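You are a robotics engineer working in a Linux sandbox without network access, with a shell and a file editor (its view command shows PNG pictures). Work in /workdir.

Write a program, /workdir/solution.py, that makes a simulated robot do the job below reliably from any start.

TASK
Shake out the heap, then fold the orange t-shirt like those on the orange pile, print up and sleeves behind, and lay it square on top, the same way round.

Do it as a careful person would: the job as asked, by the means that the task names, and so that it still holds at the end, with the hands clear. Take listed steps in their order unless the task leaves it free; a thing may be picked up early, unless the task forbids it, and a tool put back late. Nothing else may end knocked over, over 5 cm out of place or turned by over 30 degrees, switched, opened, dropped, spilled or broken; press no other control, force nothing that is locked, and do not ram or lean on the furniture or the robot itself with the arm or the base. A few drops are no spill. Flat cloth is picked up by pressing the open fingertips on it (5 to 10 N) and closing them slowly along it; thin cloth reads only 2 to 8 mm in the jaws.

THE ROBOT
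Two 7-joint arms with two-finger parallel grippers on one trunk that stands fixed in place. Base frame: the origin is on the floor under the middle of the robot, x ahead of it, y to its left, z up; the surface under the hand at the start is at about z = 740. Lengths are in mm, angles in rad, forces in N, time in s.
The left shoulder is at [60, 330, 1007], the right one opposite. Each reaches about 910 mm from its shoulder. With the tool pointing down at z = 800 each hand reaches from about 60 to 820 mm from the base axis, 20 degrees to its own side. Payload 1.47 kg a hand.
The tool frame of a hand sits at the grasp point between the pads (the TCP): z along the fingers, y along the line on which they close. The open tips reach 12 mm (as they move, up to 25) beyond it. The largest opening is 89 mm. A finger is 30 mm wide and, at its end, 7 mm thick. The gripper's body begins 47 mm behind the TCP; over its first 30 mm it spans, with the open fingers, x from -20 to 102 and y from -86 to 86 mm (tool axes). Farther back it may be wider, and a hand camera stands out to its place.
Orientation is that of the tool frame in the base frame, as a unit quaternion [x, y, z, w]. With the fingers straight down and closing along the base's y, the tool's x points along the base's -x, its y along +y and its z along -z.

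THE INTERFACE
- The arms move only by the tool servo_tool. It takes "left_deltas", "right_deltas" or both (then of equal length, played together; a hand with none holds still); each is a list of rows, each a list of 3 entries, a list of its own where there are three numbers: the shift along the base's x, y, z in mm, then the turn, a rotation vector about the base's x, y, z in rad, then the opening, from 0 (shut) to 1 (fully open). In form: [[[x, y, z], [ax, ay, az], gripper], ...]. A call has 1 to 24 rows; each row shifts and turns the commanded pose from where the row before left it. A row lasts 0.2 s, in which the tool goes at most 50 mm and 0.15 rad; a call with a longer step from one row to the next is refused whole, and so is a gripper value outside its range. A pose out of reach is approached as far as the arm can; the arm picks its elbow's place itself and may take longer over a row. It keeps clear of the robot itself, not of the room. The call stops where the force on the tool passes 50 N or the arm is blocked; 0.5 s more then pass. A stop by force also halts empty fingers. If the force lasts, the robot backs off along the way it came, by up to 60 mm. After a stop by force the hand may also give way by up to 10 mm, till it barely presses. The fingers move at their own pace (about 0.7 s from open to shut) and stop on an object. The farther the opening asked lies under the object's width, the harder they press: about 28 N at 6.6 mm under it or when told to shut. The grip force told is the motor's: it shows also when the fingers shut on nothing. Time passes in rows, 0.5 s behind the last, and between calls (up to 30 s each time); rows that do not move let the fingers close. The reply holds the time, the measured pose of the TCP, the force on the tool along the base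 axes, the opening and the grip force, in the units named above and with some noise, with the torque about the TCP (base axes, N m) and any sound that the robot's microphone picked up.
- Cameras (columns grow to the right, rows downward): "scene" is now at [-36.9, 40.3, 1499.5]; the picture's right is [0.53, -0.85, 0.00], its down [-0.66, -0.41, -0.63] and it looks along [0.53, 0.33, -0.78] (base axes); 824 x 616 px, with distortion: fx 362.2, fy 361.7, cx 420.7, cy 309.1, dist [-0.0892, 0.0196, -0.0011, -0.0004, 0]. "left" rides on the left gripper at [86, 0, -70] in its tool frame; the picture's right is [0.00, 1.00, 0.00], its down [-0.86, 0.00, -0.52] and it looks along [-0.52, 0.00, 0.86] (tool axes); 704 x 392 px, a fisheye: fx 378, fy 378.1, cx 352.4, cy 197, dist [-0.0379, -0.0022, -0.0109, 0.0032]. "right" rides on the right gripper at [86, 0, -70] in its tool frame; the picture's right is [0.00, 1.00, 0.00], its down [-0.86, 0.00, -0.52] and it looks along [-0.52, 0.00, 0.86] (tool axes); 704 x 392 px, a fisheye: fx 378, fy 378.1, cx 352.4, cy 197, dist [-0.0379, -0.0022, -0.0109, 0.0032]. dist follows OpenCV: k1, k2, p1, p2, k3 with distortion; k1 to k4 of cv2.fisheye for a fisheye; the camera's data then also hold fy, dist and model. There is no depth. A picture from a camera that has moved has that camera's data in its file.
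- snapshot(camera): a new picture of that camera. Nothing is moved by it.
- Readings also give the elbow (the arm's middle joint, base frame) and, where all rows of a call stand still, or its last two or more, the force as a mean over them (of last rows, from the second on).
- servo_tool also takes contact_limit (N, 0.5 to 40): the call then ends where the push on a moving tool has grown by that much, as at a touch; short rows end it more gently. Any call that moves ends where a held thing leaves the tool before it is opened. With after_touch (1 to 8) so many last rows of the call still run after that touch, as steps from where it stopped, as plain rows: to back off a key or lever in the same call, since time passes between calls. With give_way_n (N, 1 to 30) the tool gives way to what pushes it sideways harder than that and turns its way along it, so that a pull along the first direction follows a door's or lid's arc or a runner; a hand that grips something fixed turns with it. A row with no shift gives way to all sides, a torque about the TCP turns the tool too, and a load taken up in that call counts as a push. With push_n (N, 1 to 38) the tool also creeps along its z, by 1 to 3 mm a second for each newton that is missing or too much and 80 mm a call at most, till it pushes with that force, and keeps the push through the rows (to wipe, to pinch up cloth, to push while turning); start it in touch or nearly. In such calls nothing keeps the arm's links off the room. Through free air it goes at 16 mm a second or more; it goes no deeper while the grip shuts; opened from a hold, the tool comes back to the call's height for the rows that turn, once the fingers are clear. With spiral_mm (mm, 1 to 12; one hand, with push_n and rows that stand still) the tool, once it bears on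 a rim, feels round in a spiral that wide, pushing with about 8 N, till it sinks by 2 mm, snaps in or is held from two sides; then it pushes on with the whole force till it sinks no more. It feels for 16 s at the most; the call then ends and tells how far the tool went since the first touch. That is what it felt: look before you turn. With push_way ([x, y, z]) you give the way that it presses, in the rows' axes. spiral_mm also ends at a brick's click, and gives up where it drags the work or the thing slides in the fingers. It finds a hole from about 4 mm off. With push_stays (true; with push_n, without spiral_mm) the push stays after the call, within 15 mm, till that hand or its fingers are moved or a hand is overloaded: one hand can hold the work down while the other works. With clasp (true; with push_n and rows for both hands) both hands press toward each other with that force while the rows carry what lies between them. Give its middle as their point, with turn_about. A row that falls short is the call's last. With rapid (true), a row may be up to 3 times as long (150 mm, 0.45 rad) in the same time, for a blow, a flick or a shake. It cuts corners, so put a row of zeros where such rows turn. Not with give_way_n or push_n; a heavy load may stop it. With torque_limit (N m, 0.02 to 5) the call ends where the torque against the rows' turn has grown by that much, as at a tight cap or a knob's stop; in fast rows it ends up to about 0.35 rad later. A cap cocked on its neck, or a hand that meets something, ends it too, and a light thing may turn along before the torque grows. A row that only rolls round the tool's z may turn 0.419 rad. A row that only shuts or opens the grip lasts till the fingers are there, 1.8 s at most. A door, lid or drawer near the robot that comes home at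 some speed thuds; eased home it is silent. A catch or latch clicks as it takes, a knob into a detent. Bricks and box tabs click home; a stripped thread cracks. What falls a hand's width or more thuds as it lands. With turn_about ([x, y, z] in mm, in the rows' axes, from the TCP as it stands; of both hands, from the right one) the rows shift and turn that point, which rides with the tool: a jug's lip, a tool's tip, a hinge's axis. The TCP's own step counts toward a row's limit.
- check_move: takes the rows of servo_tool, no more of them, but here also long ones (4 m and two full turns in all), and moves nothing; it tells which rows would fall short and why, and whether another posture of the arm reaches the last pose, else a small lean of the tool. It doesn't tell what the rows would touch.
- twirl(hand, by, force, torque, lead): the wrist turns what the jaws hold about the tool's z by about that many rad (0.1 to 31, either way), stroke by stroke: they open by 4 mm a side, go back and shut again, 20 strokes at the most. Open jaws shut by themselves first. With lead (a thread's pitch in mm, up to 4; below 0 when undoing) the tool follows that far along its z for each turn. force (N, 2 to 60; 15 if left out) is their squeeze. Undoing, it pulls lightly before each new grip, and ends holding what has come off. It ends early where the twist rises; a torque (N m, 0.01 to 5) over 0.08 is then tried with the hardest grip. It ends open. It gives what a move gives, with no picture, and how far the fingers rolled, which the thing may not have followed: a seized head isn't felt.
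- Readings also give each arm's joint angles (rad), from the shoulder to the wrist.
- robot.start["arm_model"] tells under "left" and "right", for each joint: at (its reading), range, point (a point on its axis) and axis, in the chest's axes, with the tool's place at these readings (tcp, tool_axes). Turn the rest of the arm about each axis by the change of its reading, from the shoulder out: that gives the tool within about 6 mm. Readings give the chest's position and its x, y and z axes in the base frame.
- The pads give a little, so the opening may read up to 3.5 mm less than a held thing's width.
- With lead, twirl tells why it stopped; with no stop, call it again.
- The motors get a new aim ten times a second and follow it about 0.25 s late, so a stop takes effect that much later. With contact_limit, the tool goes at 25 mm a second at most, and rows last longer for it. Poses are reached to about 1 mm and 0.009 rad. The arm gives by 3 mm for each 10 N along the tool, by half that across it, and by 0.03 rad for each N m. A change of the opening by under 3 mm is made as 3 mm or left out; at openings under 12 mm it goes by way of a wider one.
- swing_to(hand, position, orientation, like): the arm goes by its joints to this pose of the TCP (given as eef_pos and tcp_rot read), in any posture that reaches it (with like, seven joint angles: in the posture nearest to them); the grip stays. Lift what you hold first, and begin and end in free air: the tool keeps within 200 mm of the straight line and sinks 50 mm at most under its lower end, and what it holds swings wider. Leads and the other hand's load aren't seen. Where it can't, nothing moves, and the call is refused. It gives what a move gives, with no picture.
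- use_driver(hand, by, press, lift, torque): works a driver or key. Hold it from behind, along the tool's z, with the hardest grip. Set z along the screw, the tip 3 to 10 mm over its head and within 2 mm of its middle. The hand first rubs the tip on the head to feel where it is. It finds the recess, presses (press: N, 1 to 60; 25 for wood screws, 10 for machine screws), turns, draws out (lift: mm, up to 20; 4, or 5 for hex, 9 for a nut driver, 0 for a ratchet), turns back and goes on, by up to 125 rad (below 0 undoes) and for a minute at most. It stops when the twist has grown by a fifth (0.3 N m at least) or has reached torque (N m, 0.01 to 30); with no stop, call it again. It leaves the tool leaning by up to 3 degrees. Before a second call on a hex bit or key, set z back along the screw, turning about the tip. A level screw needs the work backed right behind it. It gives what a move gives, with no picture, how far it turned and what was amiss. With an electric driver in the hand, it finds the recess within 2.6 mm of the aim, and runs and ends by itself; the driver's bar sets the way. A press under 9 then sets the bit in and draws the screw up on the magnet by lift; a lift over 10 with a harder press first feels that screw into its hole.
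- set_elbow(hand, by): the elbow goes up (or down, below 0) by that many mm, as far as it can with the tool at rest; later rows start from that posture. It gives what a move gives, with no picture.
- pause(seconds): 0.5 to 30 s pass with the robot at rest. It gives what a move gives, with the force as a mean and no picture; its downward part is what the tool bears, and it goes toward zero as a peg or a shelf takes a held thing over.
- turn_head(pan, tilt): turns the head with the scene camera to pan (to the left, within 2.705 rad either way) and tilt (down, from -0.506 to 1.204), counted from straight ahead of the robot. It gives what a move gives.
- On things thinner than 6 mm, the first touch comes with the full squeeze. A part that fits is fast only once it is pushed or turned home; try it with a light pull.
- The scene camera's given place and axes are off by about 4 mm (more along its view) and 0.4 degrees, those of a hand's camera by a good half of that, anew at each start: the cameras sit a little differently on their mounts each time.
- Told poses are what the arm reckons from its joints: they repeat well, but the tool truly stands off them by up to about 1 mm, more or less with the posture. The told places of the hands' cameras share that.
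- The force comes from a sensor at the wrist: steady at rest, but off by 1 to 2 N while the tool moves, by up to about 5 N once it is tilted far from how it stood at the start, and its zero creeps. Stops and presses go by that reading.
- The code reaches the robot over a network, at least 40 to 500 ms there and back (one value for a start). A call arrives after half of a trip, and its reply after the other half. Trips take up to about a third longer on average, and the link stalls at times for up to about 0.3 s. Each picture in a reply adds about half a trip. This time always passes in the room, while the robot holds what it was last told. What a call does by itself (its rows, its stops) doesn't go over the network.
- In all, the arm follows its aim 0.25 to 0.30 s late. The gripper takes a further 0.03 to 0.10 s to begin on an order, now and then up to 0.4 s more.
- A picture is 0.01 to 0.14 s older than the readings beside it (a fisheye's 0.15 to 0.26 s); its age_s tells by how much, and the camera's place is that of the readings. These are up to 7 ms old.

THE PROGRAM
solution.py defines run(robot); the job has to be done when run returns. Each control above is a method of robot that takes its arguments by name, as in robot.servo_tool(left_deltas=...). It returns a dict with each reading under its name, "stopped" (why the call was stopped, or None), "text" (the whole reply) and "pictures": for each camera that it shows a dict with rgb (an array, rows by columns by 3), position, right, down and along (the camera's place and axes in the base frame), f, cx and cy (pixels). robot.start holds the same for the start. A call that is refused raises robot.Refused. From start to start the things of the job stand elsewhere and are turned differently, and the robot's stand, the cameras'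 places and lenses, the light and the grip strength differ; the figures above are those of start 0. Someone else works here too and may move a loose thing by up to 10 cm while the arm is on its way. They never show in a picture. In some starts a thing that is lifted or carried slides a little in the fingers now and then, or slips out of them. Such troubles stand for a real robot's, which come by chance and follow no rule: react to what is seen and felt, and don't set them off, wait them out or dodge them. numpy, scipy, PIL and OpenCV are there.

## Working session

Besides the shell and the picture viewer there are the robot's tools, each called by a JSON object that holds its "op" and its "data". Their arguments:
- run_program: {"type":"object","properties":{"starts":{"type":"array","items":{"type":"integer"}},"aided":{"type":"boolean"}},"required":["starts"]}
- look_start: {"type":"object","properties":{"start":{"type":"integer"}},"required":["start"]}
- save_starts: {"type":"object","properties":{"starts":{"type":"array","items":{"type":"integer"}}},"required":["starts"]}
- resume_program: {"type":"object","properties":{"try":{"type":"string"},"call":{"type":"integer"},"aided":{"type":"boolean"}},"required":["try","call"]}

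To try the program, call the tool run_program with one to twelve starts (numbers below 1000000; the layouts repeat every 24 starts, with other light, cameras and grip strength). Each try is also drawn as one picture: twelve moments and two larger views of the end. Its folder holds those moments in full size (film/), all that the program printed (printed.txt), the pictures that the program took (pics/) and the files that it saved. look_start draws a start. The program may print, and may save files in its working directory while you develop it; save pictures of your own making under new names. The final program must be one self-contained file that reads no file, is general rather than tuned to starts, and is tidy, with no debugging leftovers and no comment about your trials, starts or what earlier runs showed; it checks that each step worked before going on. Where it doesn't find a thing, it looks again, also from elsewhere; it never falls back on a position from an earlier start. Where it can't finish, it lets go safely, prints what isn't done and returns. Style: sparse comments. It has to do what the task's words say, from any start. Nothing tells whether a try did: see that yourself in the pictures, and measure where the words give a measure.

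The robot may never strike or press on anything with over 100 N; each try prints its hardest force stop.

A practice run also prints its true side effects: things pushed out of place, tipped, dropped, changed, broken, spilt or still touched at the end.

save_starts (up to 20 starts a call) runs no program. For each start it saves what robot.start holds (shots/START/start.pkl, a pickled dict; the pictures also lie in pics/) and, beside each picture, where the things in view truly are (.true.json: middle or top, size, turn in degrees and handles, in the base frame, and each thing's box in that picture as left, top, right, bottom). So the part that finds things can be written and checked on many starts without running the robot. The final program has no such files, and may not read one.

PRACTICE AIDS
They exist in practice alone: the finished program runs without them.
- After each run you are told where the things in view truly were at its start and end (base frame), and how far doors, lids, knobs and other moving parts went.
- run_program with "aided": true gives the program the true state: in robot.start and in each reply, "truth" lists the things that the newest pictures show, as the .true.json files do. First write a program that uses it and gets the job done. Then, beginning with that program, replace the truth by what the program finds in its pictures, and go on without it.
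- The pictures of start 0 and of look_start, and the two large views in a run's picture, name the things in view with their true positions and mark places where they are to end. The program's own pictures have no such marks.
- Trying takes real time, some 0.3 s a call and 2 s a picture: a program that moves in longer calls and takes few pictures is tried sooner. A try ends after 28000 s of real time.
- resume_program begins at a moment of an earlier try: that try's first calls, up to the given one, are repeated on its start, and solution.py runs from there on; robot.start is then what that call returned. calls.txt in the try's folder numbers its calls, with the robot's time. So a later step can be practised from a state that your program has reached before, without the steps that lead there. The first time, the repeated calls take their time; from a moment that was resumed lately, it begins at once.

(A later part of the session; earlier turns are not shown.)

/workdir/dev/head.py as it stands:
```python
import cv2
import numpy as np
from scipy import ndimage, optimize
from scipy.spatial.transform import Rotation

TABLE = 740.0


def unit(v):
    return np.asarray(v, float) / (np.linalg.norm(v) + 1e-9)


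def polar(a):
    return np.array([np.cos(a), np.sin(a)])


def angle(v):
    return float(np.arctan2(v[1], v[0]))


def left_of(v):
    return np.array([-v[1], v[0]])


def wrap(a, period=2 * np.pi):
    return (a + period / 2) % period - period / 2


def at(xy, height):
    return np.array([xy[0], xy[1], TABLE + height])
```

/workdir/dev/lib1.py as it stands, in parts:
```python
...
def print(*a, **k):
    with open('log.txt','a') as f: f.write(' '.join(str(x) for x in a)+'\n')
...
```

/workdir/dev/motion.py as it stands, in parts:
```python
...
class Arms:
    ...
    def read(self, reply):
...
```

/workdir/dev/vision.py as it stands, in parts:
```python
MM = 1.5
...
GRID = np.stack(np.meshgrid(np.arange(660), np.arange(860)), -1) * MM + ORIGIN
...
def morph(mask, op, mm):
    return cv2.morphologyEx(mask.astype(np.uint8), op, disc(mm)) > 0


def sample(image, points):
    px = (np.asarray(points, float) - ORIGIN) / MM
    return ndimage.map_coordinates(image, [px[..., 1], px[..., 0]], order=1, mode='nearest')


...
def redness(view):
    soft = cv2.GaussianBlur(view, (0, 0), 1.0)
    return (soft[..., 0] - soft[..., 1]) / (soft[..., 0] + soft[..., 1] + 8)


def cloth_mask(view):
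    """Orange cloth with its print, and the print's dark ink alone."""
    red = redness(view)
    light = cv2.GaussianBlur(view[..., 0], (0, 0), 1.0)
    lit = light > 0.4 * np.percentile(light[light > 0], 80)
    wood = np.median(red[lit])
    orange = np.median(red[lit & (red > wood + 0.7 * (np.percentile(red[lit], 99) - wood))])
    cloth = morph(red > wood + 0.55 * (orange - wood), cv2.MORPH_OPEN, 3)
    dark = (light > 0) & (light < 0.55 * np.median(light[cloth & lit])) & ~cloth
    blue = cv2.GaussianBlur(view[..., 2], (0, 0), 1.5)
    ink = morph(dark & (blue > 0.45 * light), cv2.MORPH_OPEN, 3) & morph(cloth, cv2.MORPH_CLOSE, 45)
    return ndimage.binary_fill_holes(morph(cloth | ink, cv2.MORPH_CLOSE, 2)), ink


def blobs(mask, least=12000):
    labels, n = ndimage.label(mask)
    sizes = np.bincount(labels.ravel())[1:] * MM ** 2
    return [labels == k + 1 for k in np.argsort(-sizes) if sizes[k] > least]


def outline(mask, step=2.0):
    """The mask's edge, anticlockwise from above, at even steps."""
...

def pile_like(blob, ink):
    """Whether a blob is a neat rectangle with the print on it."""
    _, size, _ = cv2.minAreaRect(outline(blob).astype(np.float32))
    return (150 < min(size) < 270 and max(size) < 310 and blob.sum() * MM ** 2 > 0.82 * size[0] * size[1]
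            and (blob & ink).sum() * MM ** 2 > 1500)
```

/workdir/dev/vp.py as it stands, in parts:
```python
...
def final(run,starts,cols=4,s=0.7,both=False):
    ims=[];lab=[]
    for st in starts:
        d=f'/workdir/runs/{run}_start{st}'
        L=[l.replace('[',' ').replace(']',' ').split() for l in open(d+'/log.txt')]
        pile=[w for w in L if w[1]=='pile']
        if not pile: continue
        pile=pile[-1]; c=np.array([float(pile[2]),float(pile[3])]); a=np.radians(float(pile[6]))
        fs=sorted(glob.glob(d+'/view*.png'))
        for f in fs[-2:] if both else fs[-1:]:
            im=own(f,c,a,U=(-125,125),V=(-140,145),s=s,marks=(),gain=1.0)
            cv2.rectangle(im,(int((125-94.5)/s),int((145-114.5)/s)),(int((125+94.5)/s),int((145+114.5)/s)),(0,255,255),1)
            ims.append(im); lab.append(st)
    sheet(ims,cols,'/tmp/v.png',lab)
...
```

View /tmp/v.png

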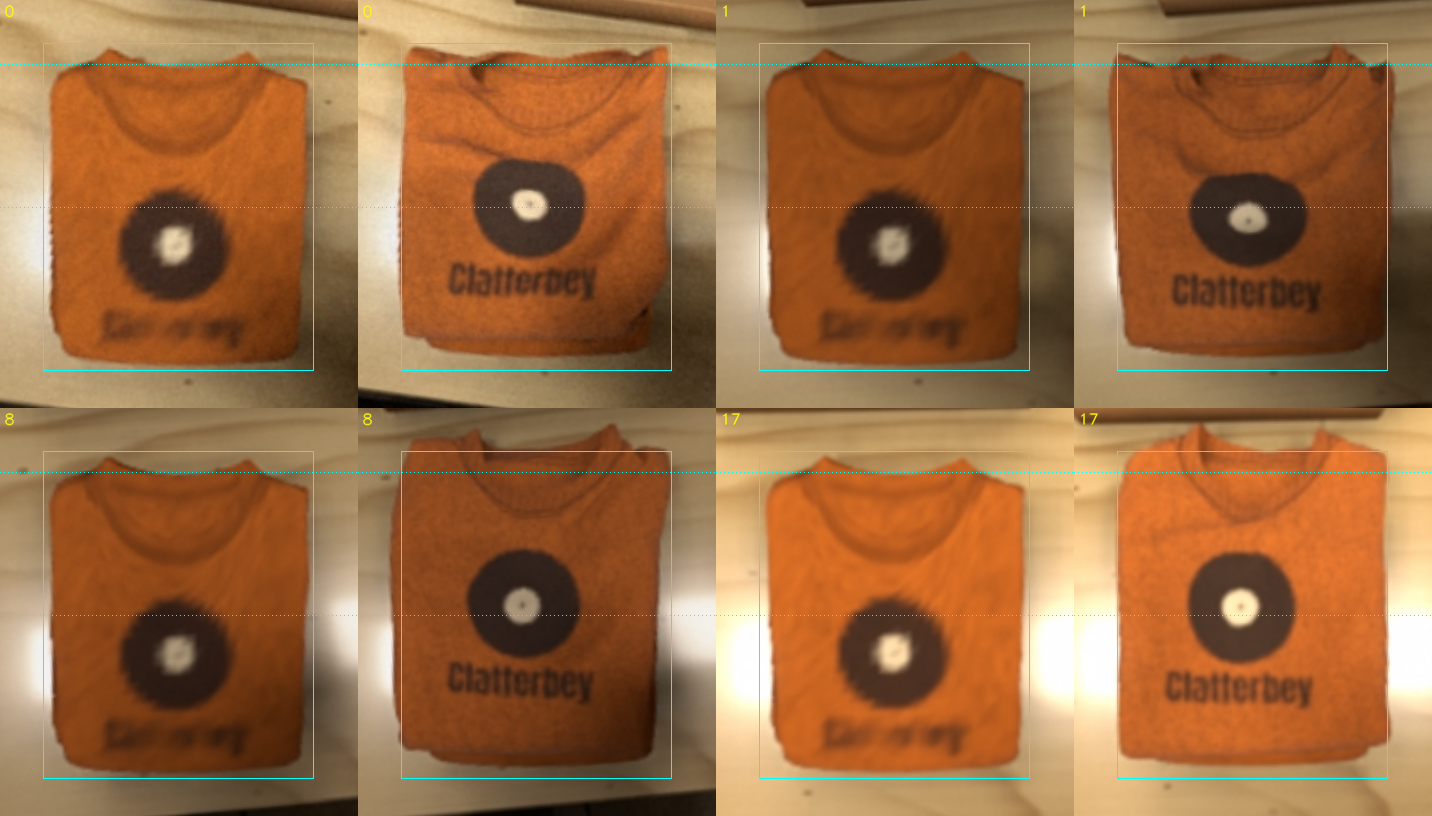

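```bash
cd /workdir/dev; cat >> vision.py <<'E'

def find_disc(ink, place):
    """Middle of the print's dark disc near that place, and how round it shows (1 when it lies flat)."""
    found = blobs(morph(ndimage.binary_fill_holes(morph(ink, cv2.MORPH_CLOSE, 2)), cv2.MORPH_OPEN, 17), 2000)
    points = min((GRID[b] for b in found), key=lambda p: np.linalg.norm(p.mean(0) - place), default=None)
    if points is None or np.linalg.norm(points.mean(0) - place) > 90:
        return None, 0.0
    spread = np.linalg.eigvalsh(np.cov(points.T))
    return points.mean(0), np.sqrt(spread[0] / spread[1])


def patch(image, middle, way, along, aside):
    """Samples of a rectangle that spans these ranges along the way and to its left."""
    steps = np.stack(np.meshgrid(np.arange(*along, MM), np.arange(*aside, MM), indexing='ij'), -1)
    return sample(image, middle + steps @ np.array([way, left_of(way)]))


def collar_way(view, middle, turn):
    """Of four ways at right angles, the one that leads from the lettering through the disc to the collar."""
    red = redness(view)
    return min((polar(turn + k * np.pi / 2) for k in range(4)),
               key=lambda way: patch(red, middle, way, (-70, -46), (-40, 40)).mean())


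def wrinkles(view, plain):
    """Contrast of finger-wide light and shade on the plain cloth."""
    light, weight = np.log(view[..., 0] + 5), plain.astype(np.float32)
    fine, wide = (cv2.GaussianBlur(light * weight, (0, 0), mm / MM) / (cv2.GaussianBlur(weight, (0, 0), mm / MM) + 1e-6)
                  for mm in (3, 9))
    return np.percentile(np.abs(fine - wide)[plain], 97)
E
cat > t_fin.py <<'E'
import sys
from vv import *
for d in sorted(glob.glob('/workdir/runs/01[34]_start*')):
    L=[l.replace('[',' ').replace(']',' ').split() for l in open(d+'/log.txt')]
    pile=[w for w in L if w[1]=='pile']
    if not pile or not [w for w in L if w[1]=='drape']: continue
    pile=pile[-1]; c=np.array([float(pile[2]),float(pile[3])]); a=np.radians(float(pile[6])); fr=np.array([left_of(polar(a)),polar(a)])
    out=d.split('/')[-1]
    for f in sorted(glob.glob(d+'/view*.png'))[-2:]:
        v=np.array(Image.open(f)).astype(np.float32); cloth,ink=cloth_mask(v)
        b=min(blobs(cloth), key=lambda b: np.linalg.norm(GRID[b].mean(0) - c))
        m,r=find_disc(ink,c)
        if m is None: out+=' | none'; continue
        own_=(outline(b)-c)@fr.T
        g=(GRID-m)@fr.T
        plain=morph(b,cv2.MORPH_ERODE,12)&(np.linalg.norm(g,axis=2)>44)&~((np.abs(g[...,0])<60)&((g[...,1]<-35)&(g[...,1]>-80)))&(g[...,1]<58)&(g[...,1]>-80)
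        out+=f" | ring {(fr@(m-c)).round().astype(int)} r {r:.2f} way {np.degrees(wrap(angle(collar_way(v,m,a))-a)):.0f} wr {wrinkles(v,plain):.3f} box {own_.min(0).round().astype(int)} {own_.max(0).round().astype(int)}"
    print(out, [w for w in L if w[1]=='truth'][-1][-1])
E
python3 t_fin.py; grep -h edges ../runs/014_start*/log.txt | awk 'NR%4==0' | cut -d' ' -f6-
```

```text
013_start1 | ring [  1 -27] r 0.91 way 0 wr 0.035 box [ -91 -109] [ 91 109] | ring [ -5 -11] r 0.95 way 0 wr 0.072 box [-138 -113] [124 118] 807
013_start14 | ring [  2 -27] r 0.90 way 0 wr 0.031 box [ -90 -109] [ 90 109] | ring [ 9 -6] r 0.96 way 0 wr 0.037 box [-116 -104] [114 112] 823
013_start17 | none | ring [-3 -2] r 0.86 way 0 wr 0.045 box [-132 -103] [110 125] 818
013_start3 | ring [  0 -28] r 0.90 way 0 wr 0.028 box [ -91 -109] [ 91 109] | ring [  4 -16] r 0.93 way 0 wr 0.032 box [-130 -118] [136 115] 806
013_start5 | ring [  3 -26] r 0.92 way -90 wr 0.025 box [ -89 -108] [ 89 108] | ring [10 -8] r 0.99 way 0 wr 0.057 box [-137 -108] [134 125] 813
013_start8 | none | ring [4 9] r 0.89 way 0 wr 0.073 box [-120 -105] [134 133] 829
014_start0 | ring [  5 -27] r 0.91 way -90 wr 0.031 box [ -89 -110] [ 89 110] | ring [6 1] r 0.87 way 0 wr 0.080 box [ -93 -104] [ 95 112] 827
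014_start1 | ring [  5 -27] r 0.92 way 0 wr 0.036 box [ -90 -109] [ 90 109] | ring [ 4 -7] r 0.78 way 0 wr 0.064 box [ -98 -104] [100 112] 825
014_start10 | ring [  5 -25] r 0.93 way 0 wr 0.028 box [ -88 -108] [ 89 108] | ring [7 2] r 0.94 way 0 wr 0.035 box [ -98 -103] [ 90 123] 818
014_start14 | none | ring [10 10] r 0.97 way 0 wr 0.039 box [-115 -108] [124 135] 806
014_start16 | ring [  3 -27] r 0.92 way -90 wr 0.029 box [ -89 -109] [ 89 109] | ring [-6 -1] r 0.97 way 0 wr 0.028 box [-103 -108] [ 88 123] 822
014_start17 | none | ring [8 6] r 0.94 way 0 wr 0.028 box [ -94 -104] [ 94 134] 816
014_start23 | ring [  2 -27] r 0.93 way 0 wr 0.029 box [ -89 -110] [ 89 110] | ring [11 12] r 0.84 way 0 wr 0.057 box [-101 -105] [100 129] 817
014_start3 | ring [  2 -27] r 0.92 way 0 wr 0.028 box [ -90 -110] [ 90 110] | ring [4 1] r 0.79 way 0 wr 0.071 box [ -97 -104] [ 93 126] 823
014_start5 | ring [  3 -28] r 0.92 way -90 wr 0.028 box [ -89 -109] [ 89 109] | ring [12 14] r 1.00 way 0 wr 0.035 box [ -85 -104] [108 143] 821
014_start8 | none | ring [9 9] r 0.96 way 0 wr 0.038 box [ -93 -105] [102 132] 814
014_start9 | ring [  2 -28] r 0.94 way 0 wr 0.034 box [ -90 -110] [ 90 110] | ring [ 9 13] r 0.91 way 0 wr 0.037 box [ -95 -106] [ 99 130] 817
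[97 94 89 88 89 86 86 85 84 82] [104 98 91 85 83 80 79 77 74 70] 774
[102 100 95 95 95 95 89 83 80 81] [110 106 96 91 88 85 82 77 70 65] 767
] [94 89 82 86 86 84 85 87 86 85] [110 100 84 81 81 78 77 71 68 65] 780
[104 102 93 86 83 82 84 82 79 77] [103 92 90 88 84 81 77 74 105 96] 780
[100 95 88 90 91 87 83 81 80 82] [105 101 94 89 89 85 81 77 71 76] 772
[96 93 88 82 83 82 85 85 84 82] [105 97 83 82 80 77 74 69 65 62] 769
[103 99 96 92 92 89 84 82 82 81] [102 93 78 76 75 69 63 57 60 55] 791
427.81] [105 100 94 89 87 85 84 82 80 75] [98 93 86 86 83 80 78 76 74 72] 789
[90 89 84 80 80 85 87 85 84 84] [102 96 94 92 88 86 83 81 78 75] 768
] [112 105 98 89 91 87 82 79 79 78] [99 92 81 82 80 78 76 72 69 67] 780
[106 99 87 85 86 85 82 78 79 79] [104 98 85 85 82 77 74 73 69 69] 777
[103 99 92 88 88 89 88 87 89 88] [108 102 93 90 88 83 77 77 75 72] 771
```

```bash
cd /workdir/dev; cp job.py job_old3.py; cp motion.py motion_old3.py; python3 - <<'E'
s=open('vision.py').read()
s=s.replace("""    return ndimage.binary_fill_holes(morph(cloth | ink, cv2.MORPH_CLOSE, 2)), ink
""","""    whole = ndimage.binary_fill_holes(morph(cloth | ink, cv2.MORPH_CLOSE, 2))
    return whole, ink | morph(dark & whole, cv2.MORPH_OPEN, 3)
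""")
a=s.index('def patch('); b=s.index('def wrinkles(')
s=s[:a]+s[b:]
open('vision.py','w').write(s)
s=open('t_fin.py').read()
s=s.replace(" way {np.degrees(wrap(angle(collar_way(v,m,a))-a)):.0f}","")
open('t_fin.py','w').write(s)
E
python3 t_fin.py; cat fake.py steps.py vt.py
```

```text
013_start1 | ring [  1 -27] r 0.91 wr 0.035 box [ -91 -109] [ 91 109] | ring [ -5 -11] r 0.94 wr 0.072 box [-138 -113] [124 118] 807
013_start14 | ring [  2 -27] r 0.91 wr 0.031 box [ -90 -109] [ 90 109] | ring [ 9 -6] r 0.96 wr 0.037 box [-116 -104] [114 112] 823
013_start17 | ring [  4 -28] r 0.91 wr 0.026 box [ -88 -109] [ 88 109] | ring [-3 -3] r 0.87 wr 0.045 box [-132 -103] [110 125] 818
013_start3 | ring [  0 -28] r 0.91 wr 0.028 box [ -91 -109] [ 91 109] | ring [  4 -16] r 0.93 wr 0.032 box [-130 -118] [136 115] 806
013_start5 | ring [  3 -26] r 0.92 wr 0.025 box [ -89 -108] [ 89 108] | ring [10 -8] r 0.99 wr 0.057 box [-137 -108] [134 125] 813
013_start8 | none | ring [4 9] r 0.88 wr 0.073 box [-120 -105] [134 133] 829
014_start0 | ring [  5 -28] r 0.91 wr 0.031 box [ -89 -110] [ 89 110] | ring [6 1] r 0.87 wr 0.080 box [ -93 -104] [ 95 112] 827
014_start1 | ring [  4 -28] r 0.94 wr 0.035 box [ -90 -109] [ 90 109] | ring [ 4 -7] r 0.78 wr 0.064 box [ -98 -104] [100 112] 825
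014_start10 | ring [  4 -27] r 0.94 wr 0.026 box [ -88 -108] [ 89 108] | ring [7 2] r 0.94 wr 0.035 box [ -98 -103] [ 90 123] 818
014_start14 | none | ring [10 10] r 0.97 wr 0.039 box [-115 -108] [124 135] 806
014_start16 | ring [  3 -27] r 0.92 wr 0.029 box [ -89 -109] [ 89 109] | ring [-6 -1] r 0.97 wr 0.028 box [-103 -108] [ 88 123] 822
014_start17 | ring [  2 -27] r 0.91 wr 0.027 box [ -89 -108] [ 89 108] | ring [8 6] r 0.95 wr 0.028 box [ -94 -104] [ 94 134] 816
014_start23 | ring [  2 -27] r 0.93 wr 0.029 box [ -89 -110] [ 89 110] | ring [11 12] r 0.84 wr 0.057 box [-101 -105] [100 129] 817
014_start3 | ring [  2 -27] r 0.92 wr 0.028 box [ -90 -110] [ 90 110] | ring [4 1] r 0.79 wr 0.071 box [ -97 -104] [ 93 126] 823
014_start5 | ring [  3 -28] r 0.92 wr 0.028 box [ -89 -109] [ 89 109] | ring [12 14] r 1.00 wr 0.035 box [ -85 -104] [108 143] 821
014_start8 | ring [  5 -26] r 0.96 wr 0.031 box [ -90 -110] [ 90 110] | ring [9 9] r 0.96 wr 0.038 box [ -93 -105] [102 132] 814
014_start9 | ring [  2 -28] r 0.94 wr 0.034 box [ -90 -110] [ 90 110] | ring [ 9 13] r 0.91 wr 0.037 box [ -95 -106] [ 99 130] 817
# kinematic dry run: replays the pictures of an earlier try, to catch coding errors
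import sys,os,glob,json,pickle,numpy as np
from PIL import Image
from scipy.spatial.transform import Rotation as R
src=f'/workdir/runs/{sys.argv[1]}'; st=sys.argv[2] if len(sys.argv)>2 else src.split('start')[-1]
os.makedirs(f'/tmp/fake_start{st}',exist_ok=True); os.chdir(f'/tmp/fake_start{st}')
for f in glob.glob('*'): os.remove(f)
def load(p):
    c={k:(np.array(v) if isinstance(v,list) else v) for k,v in json.load(open(p[:-3]+'json')).items()}
    c['rgb']=np.array(Image.open(p).convert('RGB')); return c
class Robot:
    class Refused(Exception): pass
    def __init__(s):
        s.start=pickle.load(open('/workdir/shots/0/start.pkl','rb')); s.s=dict(s.start); s.s['stopped']=None
        s.pics=sorted(glob.glob(src+'/pics/*_left.png'))[1:]; s.n=0
    def servo_tool(s,**k):
        for h in('left','right'):
            rows=k.get(h+'_deltas',[]); assert len(rows)<=24
            for d,r,g in rows:
                f=3 if k.get('rapid') else 1
                assert np.linalg.norm(d)<=50*f and np.linalg.norm(r)<=0.15*f,(d,r)
                s.s[h+'_eef_pos']=(np.array(s.s[h+'_eef_pos'])+d).tolist()
                s.s[h+'_tcp_rot']=(R.from_rotvec(r)*R.from_quat(s.s[h+'_tcp_rot'])).as_quat().tolist()
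                s.s[h+'_gripper_width']=max(88.9*g,3.0)
                q=list(s.s[h+'_joint angles']); q[6]+=r[2]*(1 if h=='left' else -1); s.s[h+'_joint angles']=q
            s.s['time']+=0.2*len(rows)
        return dict(s.s)
    def snapshot(s,camera):
        if camera!='left': return dict(s.s)
        s.n+=1
        return dict(s.s,pictures={'left':load(s.pics[min(s.n-1,len(s.pics)-2+(s.n-1)%2)])},truth=[dict(name='orange t-shirt',own_corners=[[0]*3]*4,neck=[0]*3,lies_open=0,top_z=0,corners=[[0]*3]*4)])
    def turn_head(s,**k): return dict(s.s)
    def swing_to(s,**k): return dict(s.s)
    def pause(s,**k): return dict(s.s)
g={}; exec(compile(open('/workdir/solution.py').read(),'/workdir/solution.py','exec'),g); g['run'](Robot())
if os.path.exists('log.txt'): print(open('log.txt').read())
import sys,re,glob
run=sys.argv[1]
for d in sorted(glob.glob(f'/workdir/runs/{run}_start*'),key=lambda d:int(d.split('start')[-1])):
    out=[]
    for l in open(d+'/log.txt'):
        w=l.split()
        if w[1]=='truth' and w[2]!='photo': out.append(w[2][:4])
        elif w[1]=='TROUBLE': out.append('!'+' '.join(w[2:9]))
        elif w[1]=='early': out.append('e'+w[2][0])
        elif w[1] in('fold','drape'): out.append(w[1][0].upper())
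    print(d.split('start')[-1],' '.join(out))
import sys
from vv import *
def states(run, starts=None):
    out=[]
    for d in sorted(glob.glob(f'/workdir/runs/{run}_start*'),key=lambda d:int(d.split('start')[-1])):
        st=d.split('start')[-1]
        if starts and st not in starts: continue
        n=0
        for l in open(d+'/log.txt'):
            w=l.split()
            if w[1]=='view': n=int(w[2])
            if w[1]=='truth' and w[2] not in('photo','end'):
                nums=[float(a) for a in re.findall(r'-?\d+\.?\d*',' '.join(w[3:]))]
                out.append(dict(run=run,start=st,n=n,tag=w[2],corners=np.reshape(nums[:12],(4,3)),neck=np.array(nums[12:15]),file=f'{d}/view{n:02d}.png'))
    return out
def show(S,cols=6,scale=0.62,size=(560,760),out='/tmp/v.png',extra=None):
    ims=[];lab=[]
    for s in S:
        v=np.array(Image.open(s['file'])).astype(np.float32)
        c=np.vstack([s['corners'],s['neck']])[:,:2]
        pts=[(p,col) for p,col in zip(c,[(0,0,255),(0,0,255),(0,255,0),(0,255,0),(255,255,255)])]
        lines=[]
        if extra: 
            l,p=extra(s,v); lines+=l; pts+=p
        ims.append(draw(v,lines,pts,centre=(c.min(0)+c.max(0))/2,size=size,gain=1.15)); lab.append(f"{s['run']}:{s['start']}:{s['n']} {s['tag'][:4]}")
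    sheet(ims,cols,out,lab,scale)
if __name__=='__main__':
    a=sys.argv
    S=[s for r in a[1].split(',') for s in states(r,None if a[2]=='all' else a[2].split(',')) if a[3]=='all' or s['tag'] in a[3].split(',')]
    show(S,int(a[4]) if len(a)>4 else 6,float(a[5]) if len(a)>5 else 0.62)
```

```bash
cd /workdir/dev; python3 - <<'E'
s=open('vision.py').read()
a=s.index('def pile_like('); b=s.index('def wrinkles(')
s=s[:a]+'''def find_disc(view, blob):
    """Middle of the print's disc on a blob of cloth, and how round it shows (1 when it lies flat)."""
    red = redness(view)
    orange = np.median(red[blob])
    palest = np.percentile(red[morph(blob, cv2.MORPH_ERODE, 9)], 8)
    pale = ndimage.binary_fill_holes(blob & (red < (orange + palest) / 2))
    found = blobs(morph(pale, cv2.MORPH_OPEN, 17), 2000)
    if not found or palest > 0.8 * orange:
        return None, 0.0
    spread = np.linalg.eigvalsh(np.cov(GRID[found[0]].T))
    return GRID[found[0]].mean(0), np.sqrt(spread[0] / spread[1])


def pile_like(view, blob):
    """Whether a blob is a neat rectangle with the print on it."""
    _, size, _ = cv2.minAreaRect(outline(blob).astype(np.float32))
    return (150 < min(size) < 270 and max(size) < 310 and blob.sum() * MM ** 2 > 0.82 * size[0] * size[1]
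            and find_disc(view, blob)[0] is not None)


'''+s[b:]
open('vision.py','w').write(s)
s=open('t_fin.py').read()
s=s.replace("find_disc(ink,c)","find_disc(v,b)").replace("        if m is None","        red=redness(v); out+=f' ({np.percentile(red[morph(b,cv2.MORPH_ERODE,9)],8)/np.median(red[b]):.2f})'\n        if m is None")
open('t_fin.py','w').write(s)
E
python3 t_fin.py; cat > t_pile.py <<'E'
from vv import *
from multiprocessing import Pool
def f(d):
    out=d.split('/')[-1]
    for fn in sorted(glob.glob(d+'/view*.png'))[:-2]:
        v=np.array(Image.open(fn)).astype(np.float32); cloth,ink=cloth_mask(v)
        out+=' '+''.join('P' if pile_like(v,b) else 's' for b in blobs(cloth))
    return out
print('\n'.join(Pool(8).map(f,sorted(glob.glob('/workdir/runs/01[234]_start*')))))
E
python3 t_pile.py
```

```text
013_start1 (0.63) | ring [  1 -27] r 0.97 wr 0.034 box [ -91 -109] [ 91 109] (0.54) | ring [ -5 -11] r 0.95 wr 0.072 box [-138 -113] [124 118] 807
013_start14 (0.65) | ring [  2 -27] r 0.95 wr 0.031 box [ -90 -109] [ 90 109] (0.55) | ring [ 9 -6] r 0.95 wr 0.037 box [-116 -104] [114 112] 823
013_start17 (0.65) | ring [  4 -27] r 0.95 wr 0.026 box [ -88 -109] [ 88 109] (0.58) | ring [-3 -2] r 0.87 wr 0.045 box [-132 -103] [110 125] 818
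013_start3 (0.61) | ring [  0 -27] r 0.95 wr 0.027 box [ -91 -109] [ 91 109] (0.59) | ring [  4 -16] r 0.93 wr 0.032 box [-130 -118] [136 115] 806
013_start5 (0.65) | ring [  1 -27] r 0.96 wr 0.026 box [ -89 -108] [ 89 108] (0.72) | ring [10 -8] r 0.99 wr 0.057 box [-137 -108] [134 125] 813
013_start8 (0.66) | ring [  2 -27] r 0.97 wr 0.031 box [ -90 -109] [ 90 109] (0.68) | ring [4 9] r 0.88 wr 0.073 box [-120 -105] [134 133] 829
014_start0 (0.64) | ring [  4 -27] r 0.96 wr 0.030 box [ -89 -110] [ 89 110] (0.50) | ring [5 1] r 0.88 wr 0.081 box [ -93 -104] [ 95 112] 827
014_start1 (0.64) | ring [  3 -27] r 0.96 wr 0.034 box [ -90 -109] [ 90 109] (0.50) | ring [ 4 -7] r 0.79 wr 0.064 box [ -98 -104] [100 112] 825
014_start10 (0.65) | ring [  3 -27] r 0.98 wr 0.026 box [ -88 -108] [ 89 108] (0.52) | ring [7 2] r 0.92 wr 0.035 box [ -98 -103] [ 90 123] 818
014_start14 (0.66) | ring [  4 -28] r 0.96 wr 0.030 box [ -89 -110] [ 89 110] (0.59) | ring [10 10] r 0.96 wr 0.039 box [-115 -108] [124 135] 806
014_start16 (0.61) | ring [  2 -27] r 0.97 wr 0.029 box [ -89 -109] [ 89 109] (0.46) | ring [-6 -1] r 0.98 wr 0.028 box [-103 -108] [ 88 123] 822
014_start17 (0.65) | ring [  2 -27] r 0.95 wr 0.026 box [ -89 -108] [ 89 108] (0.53) | ring [8 6] r 0.95 wr 0.028 box [ -94 -104] [ 94 134] 816
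014_start23 (0.56) | ring [  2 -27] r 0.96 wr 0.029 box [ -89 -110] [ 89 110] (0.41) | ring [11 12] r 0.85 wr 0.057 box [-101 -105] [100 129] 817
014_start3 (0.61) | ring [  1 -27] r 0.96 wr 0.028 box [ -90 -110] [ 90 110] (0.47) | ring [4 1] r 0.80 wr 0.071 box [ -97 -104] [ 93 126] 823
014_start5 (0.65) | ring [  3 -27] r 0.96 wr 0.027 box [ -89 -109] [ 89 109] (0.53) | ring [12 14] r 1.00 wr 0.035 box [ -85 -104] [108 143] 821
014_start8 (0.67) | ring [  2 -28] r 0.97 wr 0.031 box [ -90 -110] [ 90 110] (0.52) | ring [9 9] r 0.97 wr 0.038 box [ -93 -105] [102 132] 814
014_start9 (0.61) | ring [  1 -27] r 0.96 wr 0.031 box [ -90 -110] [ 90 110] (0.46) | ring [ 9 13] r 0.91 wr 0.037 box [ -95 -106] [ 99 130] 817
012_start0 Ps Ps sP sP sP sP sP
012_start1 Ps Ps sP sP sP sP sP
012_start10 Ps Ps sP sP sP sP sP
012_start11 Ps Ps sP sP sP sP sP sP sP sP sP sP sP
012_start13 Ps Ps sP sP sP sP sP sP sP
012_start18 Ps Ps sP sP sP sP sP sP sP sP sP sP sP
012_start2 Ps Ps sP sP sP sP sP sP sP sP sP sP sP
012_start23 Ps Ps sP sP sP sP sP
012_start4 Ps Ps sP sP sP sP sP sP sP
012_start5 Ps Ps sP sP sP sP sP
012_start6 Ps Ps sP sP sP sP sP sP sP sP
012_start7 Ps Ps sP sP sP sP sP sP sP sP sP sP sP
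013_start0 Ps Ps sP sP sP sP sP sP
013_start1 Ps Ps sP sP sP sP sP sP sP
013_start10 Ps Ps sP sP sP sP sP
013_start14 Ps Ps sP sP sP sP sP sP sP
013_start16 Ps Ps sP sP sP sP sP sP
013_start17 Ps Ps sP sP sP sP sP sP sP
013_start19 Ps Ps sP sP sP sP sP sP
013_start23 Ps Ps sP sP sP sP sP sP
013_start3 Ps Ps sP sP sP sP sP sP sP
013_start5 Ps Ps sP sP sP sP sP sP sP sP sP sP sP
013_start8 Ps Ps sP sP sP sP sP sP sP
013_start9 Ps Ps sP sP sP sP sP sP sP
014_start0 Ps Ps sP sP sP sP sP sP sP sP sP
014_start1 Ps Ps sP sP sP sP sP sP sP
014_start10 Ps Ps sP sP sP sP sP sP sP
014_start14 Ps Ps sP sP sP sP sP sP sP
014_start16 Ps Ps sP sP sP sP sP sP sP sP sP
014_start17 Ps Ps sP sP sP sP sP sP sP
014_start19 Ps Ps sP sP sP sP sP sP sP
014_start23 Ps Ps sP sP sP sP sP sP sP sP sP
014_start3 Ps Ps sP sP sP sP sP sP sP
014_start5 Ps Ps sP sP sP sP sP sP sP
014_start8 Ps Ps sP sP sP sP sP sP sP
014_start9 Ps Ps sP sP sP sP sP sP sP
```

```bash
cd /workdir/dev; grep -h ' flat ' ../runs/01[234]_start*/log.txt | cut -d' ' -f3-; grep -h ' plan ' ../runs/014_start*/log.txt | cut -d' ' -f3-; grep -h ' face ' ../runs/01[34]_start*/log.txt | cut -d' ' -f3- | sort -n | tr '\n' ';'
```

```text
[158 157 155 151 153 157] [210 187] 425 -0.0339 -0.197
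[159 156 156 159 159 158] [247 248] 433 -0.0438 -0.0156
[155 155 156 153 154 154] [197 189] 429 -0.0372 -0.0798
[156 156 156 156 155 154] [208 205] 430 -0.0296 -0.251
[157 156 158 154 155 156] [241 240] 429 -0.0229 0.0233
[156 156 156 157 156 155] [227 235] 428 -0.0337 -0.149
[156 154 152 156 155 155] [218 198] 426 -0.071 -0.283
[159 157 156 158 158 156] [237 250] 430 -0.0333 -0.0204
[157 153 157 155 155 154] [232 245] 427 -0.0379 -0.095
[161 159 158 160 159 157] [239 250] 431 -0.0182 -0.175
[158 156 153 156 157 157] [240 250] 424 -0.0531 0.00314
[157 148 157 154 154 151] [227 207] 422 -0.0275 -0.127
[157 154 155 159 158 157] [242 250] 436 -0.0543 0.00276
[157 156 156 158 158 158] [241 211] 431 -0.0438 -0.0732
[158 156 153 157 158 158] [229 233] 425 -0.0367 -0.0048
[159 159 156 156 157 157] [234 248] 428 -0.0258 0.0151
[159 158 157 158 158 158] [230 239] 430 0.0129 -0.0429
[158 157 157 158 156 155] [238 248] 433 -0.0302 -0.0411
[156 153 154 157 156 154] [234 249] 433 -0.049 -0.11
[160 160 161 160 158 155] [227 242] 431 -0.000531 -0.186
[157 155 154 157 158 156] [231 246] 433 -0.0101 -0.0835
[160 156 156 158 157 156] [242 249] 433 -0.023 0.00977
[155 153 153 159 159 159] [238 236] 410 -0.0258 -0.349
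[159 157 156 156 156 154] [240 228] 427 0.00369 -0.154
[159 155 156 161 159 157] [243 250] 437 -0.0408 -0.0124
[156 154 154 160 157 156] [242 226] 432 -0.0358 0.0229
[158 156 156 158 159 158] [238 249] 432 -0.0477 -0.0475
[160 157 155 160 159 157] [242 250] 434 -0.0138 -0.0117
[188 [262.  449.5] [ 1.   -0.09] 24.4 69.3 27.3]
[192 [272.  418.5] [1. 0.] 28 67.5 7.57]
[194 [322.5 354.5] [ 1.   -0.09] 27 61.7 46.3]
[192 [283. 451.] [ 0.98 -0.17] 32.5 68.1 47.7]
[195 [280. 395.] [ 1.   -0.09] 37 62.5 52.8]
[166 [355.  291.5] [1. 0.] 11.5 66.5 23.1]
[189 [294.5 547.5] [ 0.94 -0.34] 26.7 65.9 52.2]
[193 [286. 432.] [ 0.98 -0.17] 32.5 65.6 58]
[165 [355.  321.5] [1. 0.] 11.5 68 7.19]
[143 [355. 340.] [1. 0.] 11.5 46.9 -7.23]
[196 [289.  328.5] [1. 0.] 41.5 62.6 54.6]
[194 [272.  385.5] [1. 0.] 28 69 31.4]
0.00288 0;0.00374 0;0.0045 0;0.00514 0;0.00523 0;0.00524 0;0.00538 0;0.00595 0;0.00624 0;0.00628 0;0.00641 0;0.00651 0;0.00677 0;0.0068 0;0.00731 0;0.00741 60.8;0.00792 0;0.00794 0;0.00802 0;0.00869 2.25;0.00895 0;0.00911 0;0.00946 0;0.0096 0;0.00961 0;0.00969 0;0.00989 0;0.01 0;0.0103 0;0.0108 0;0.0111 0;0.0121 0;0.0125 0;0.0127 0;0.0135 0;0.0143 0;0.0144 0;0.0173 0;0.0177 0;0.0203 0;0.021 2200;0.0311 3258;0.042 3411;0.0431 693;0.0449 3384;0.0548 3416;0.0592 3143;0.0717 3292;0.0717 3292;0.0718 3312;0.0769 3382;0.0782 3332;
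```

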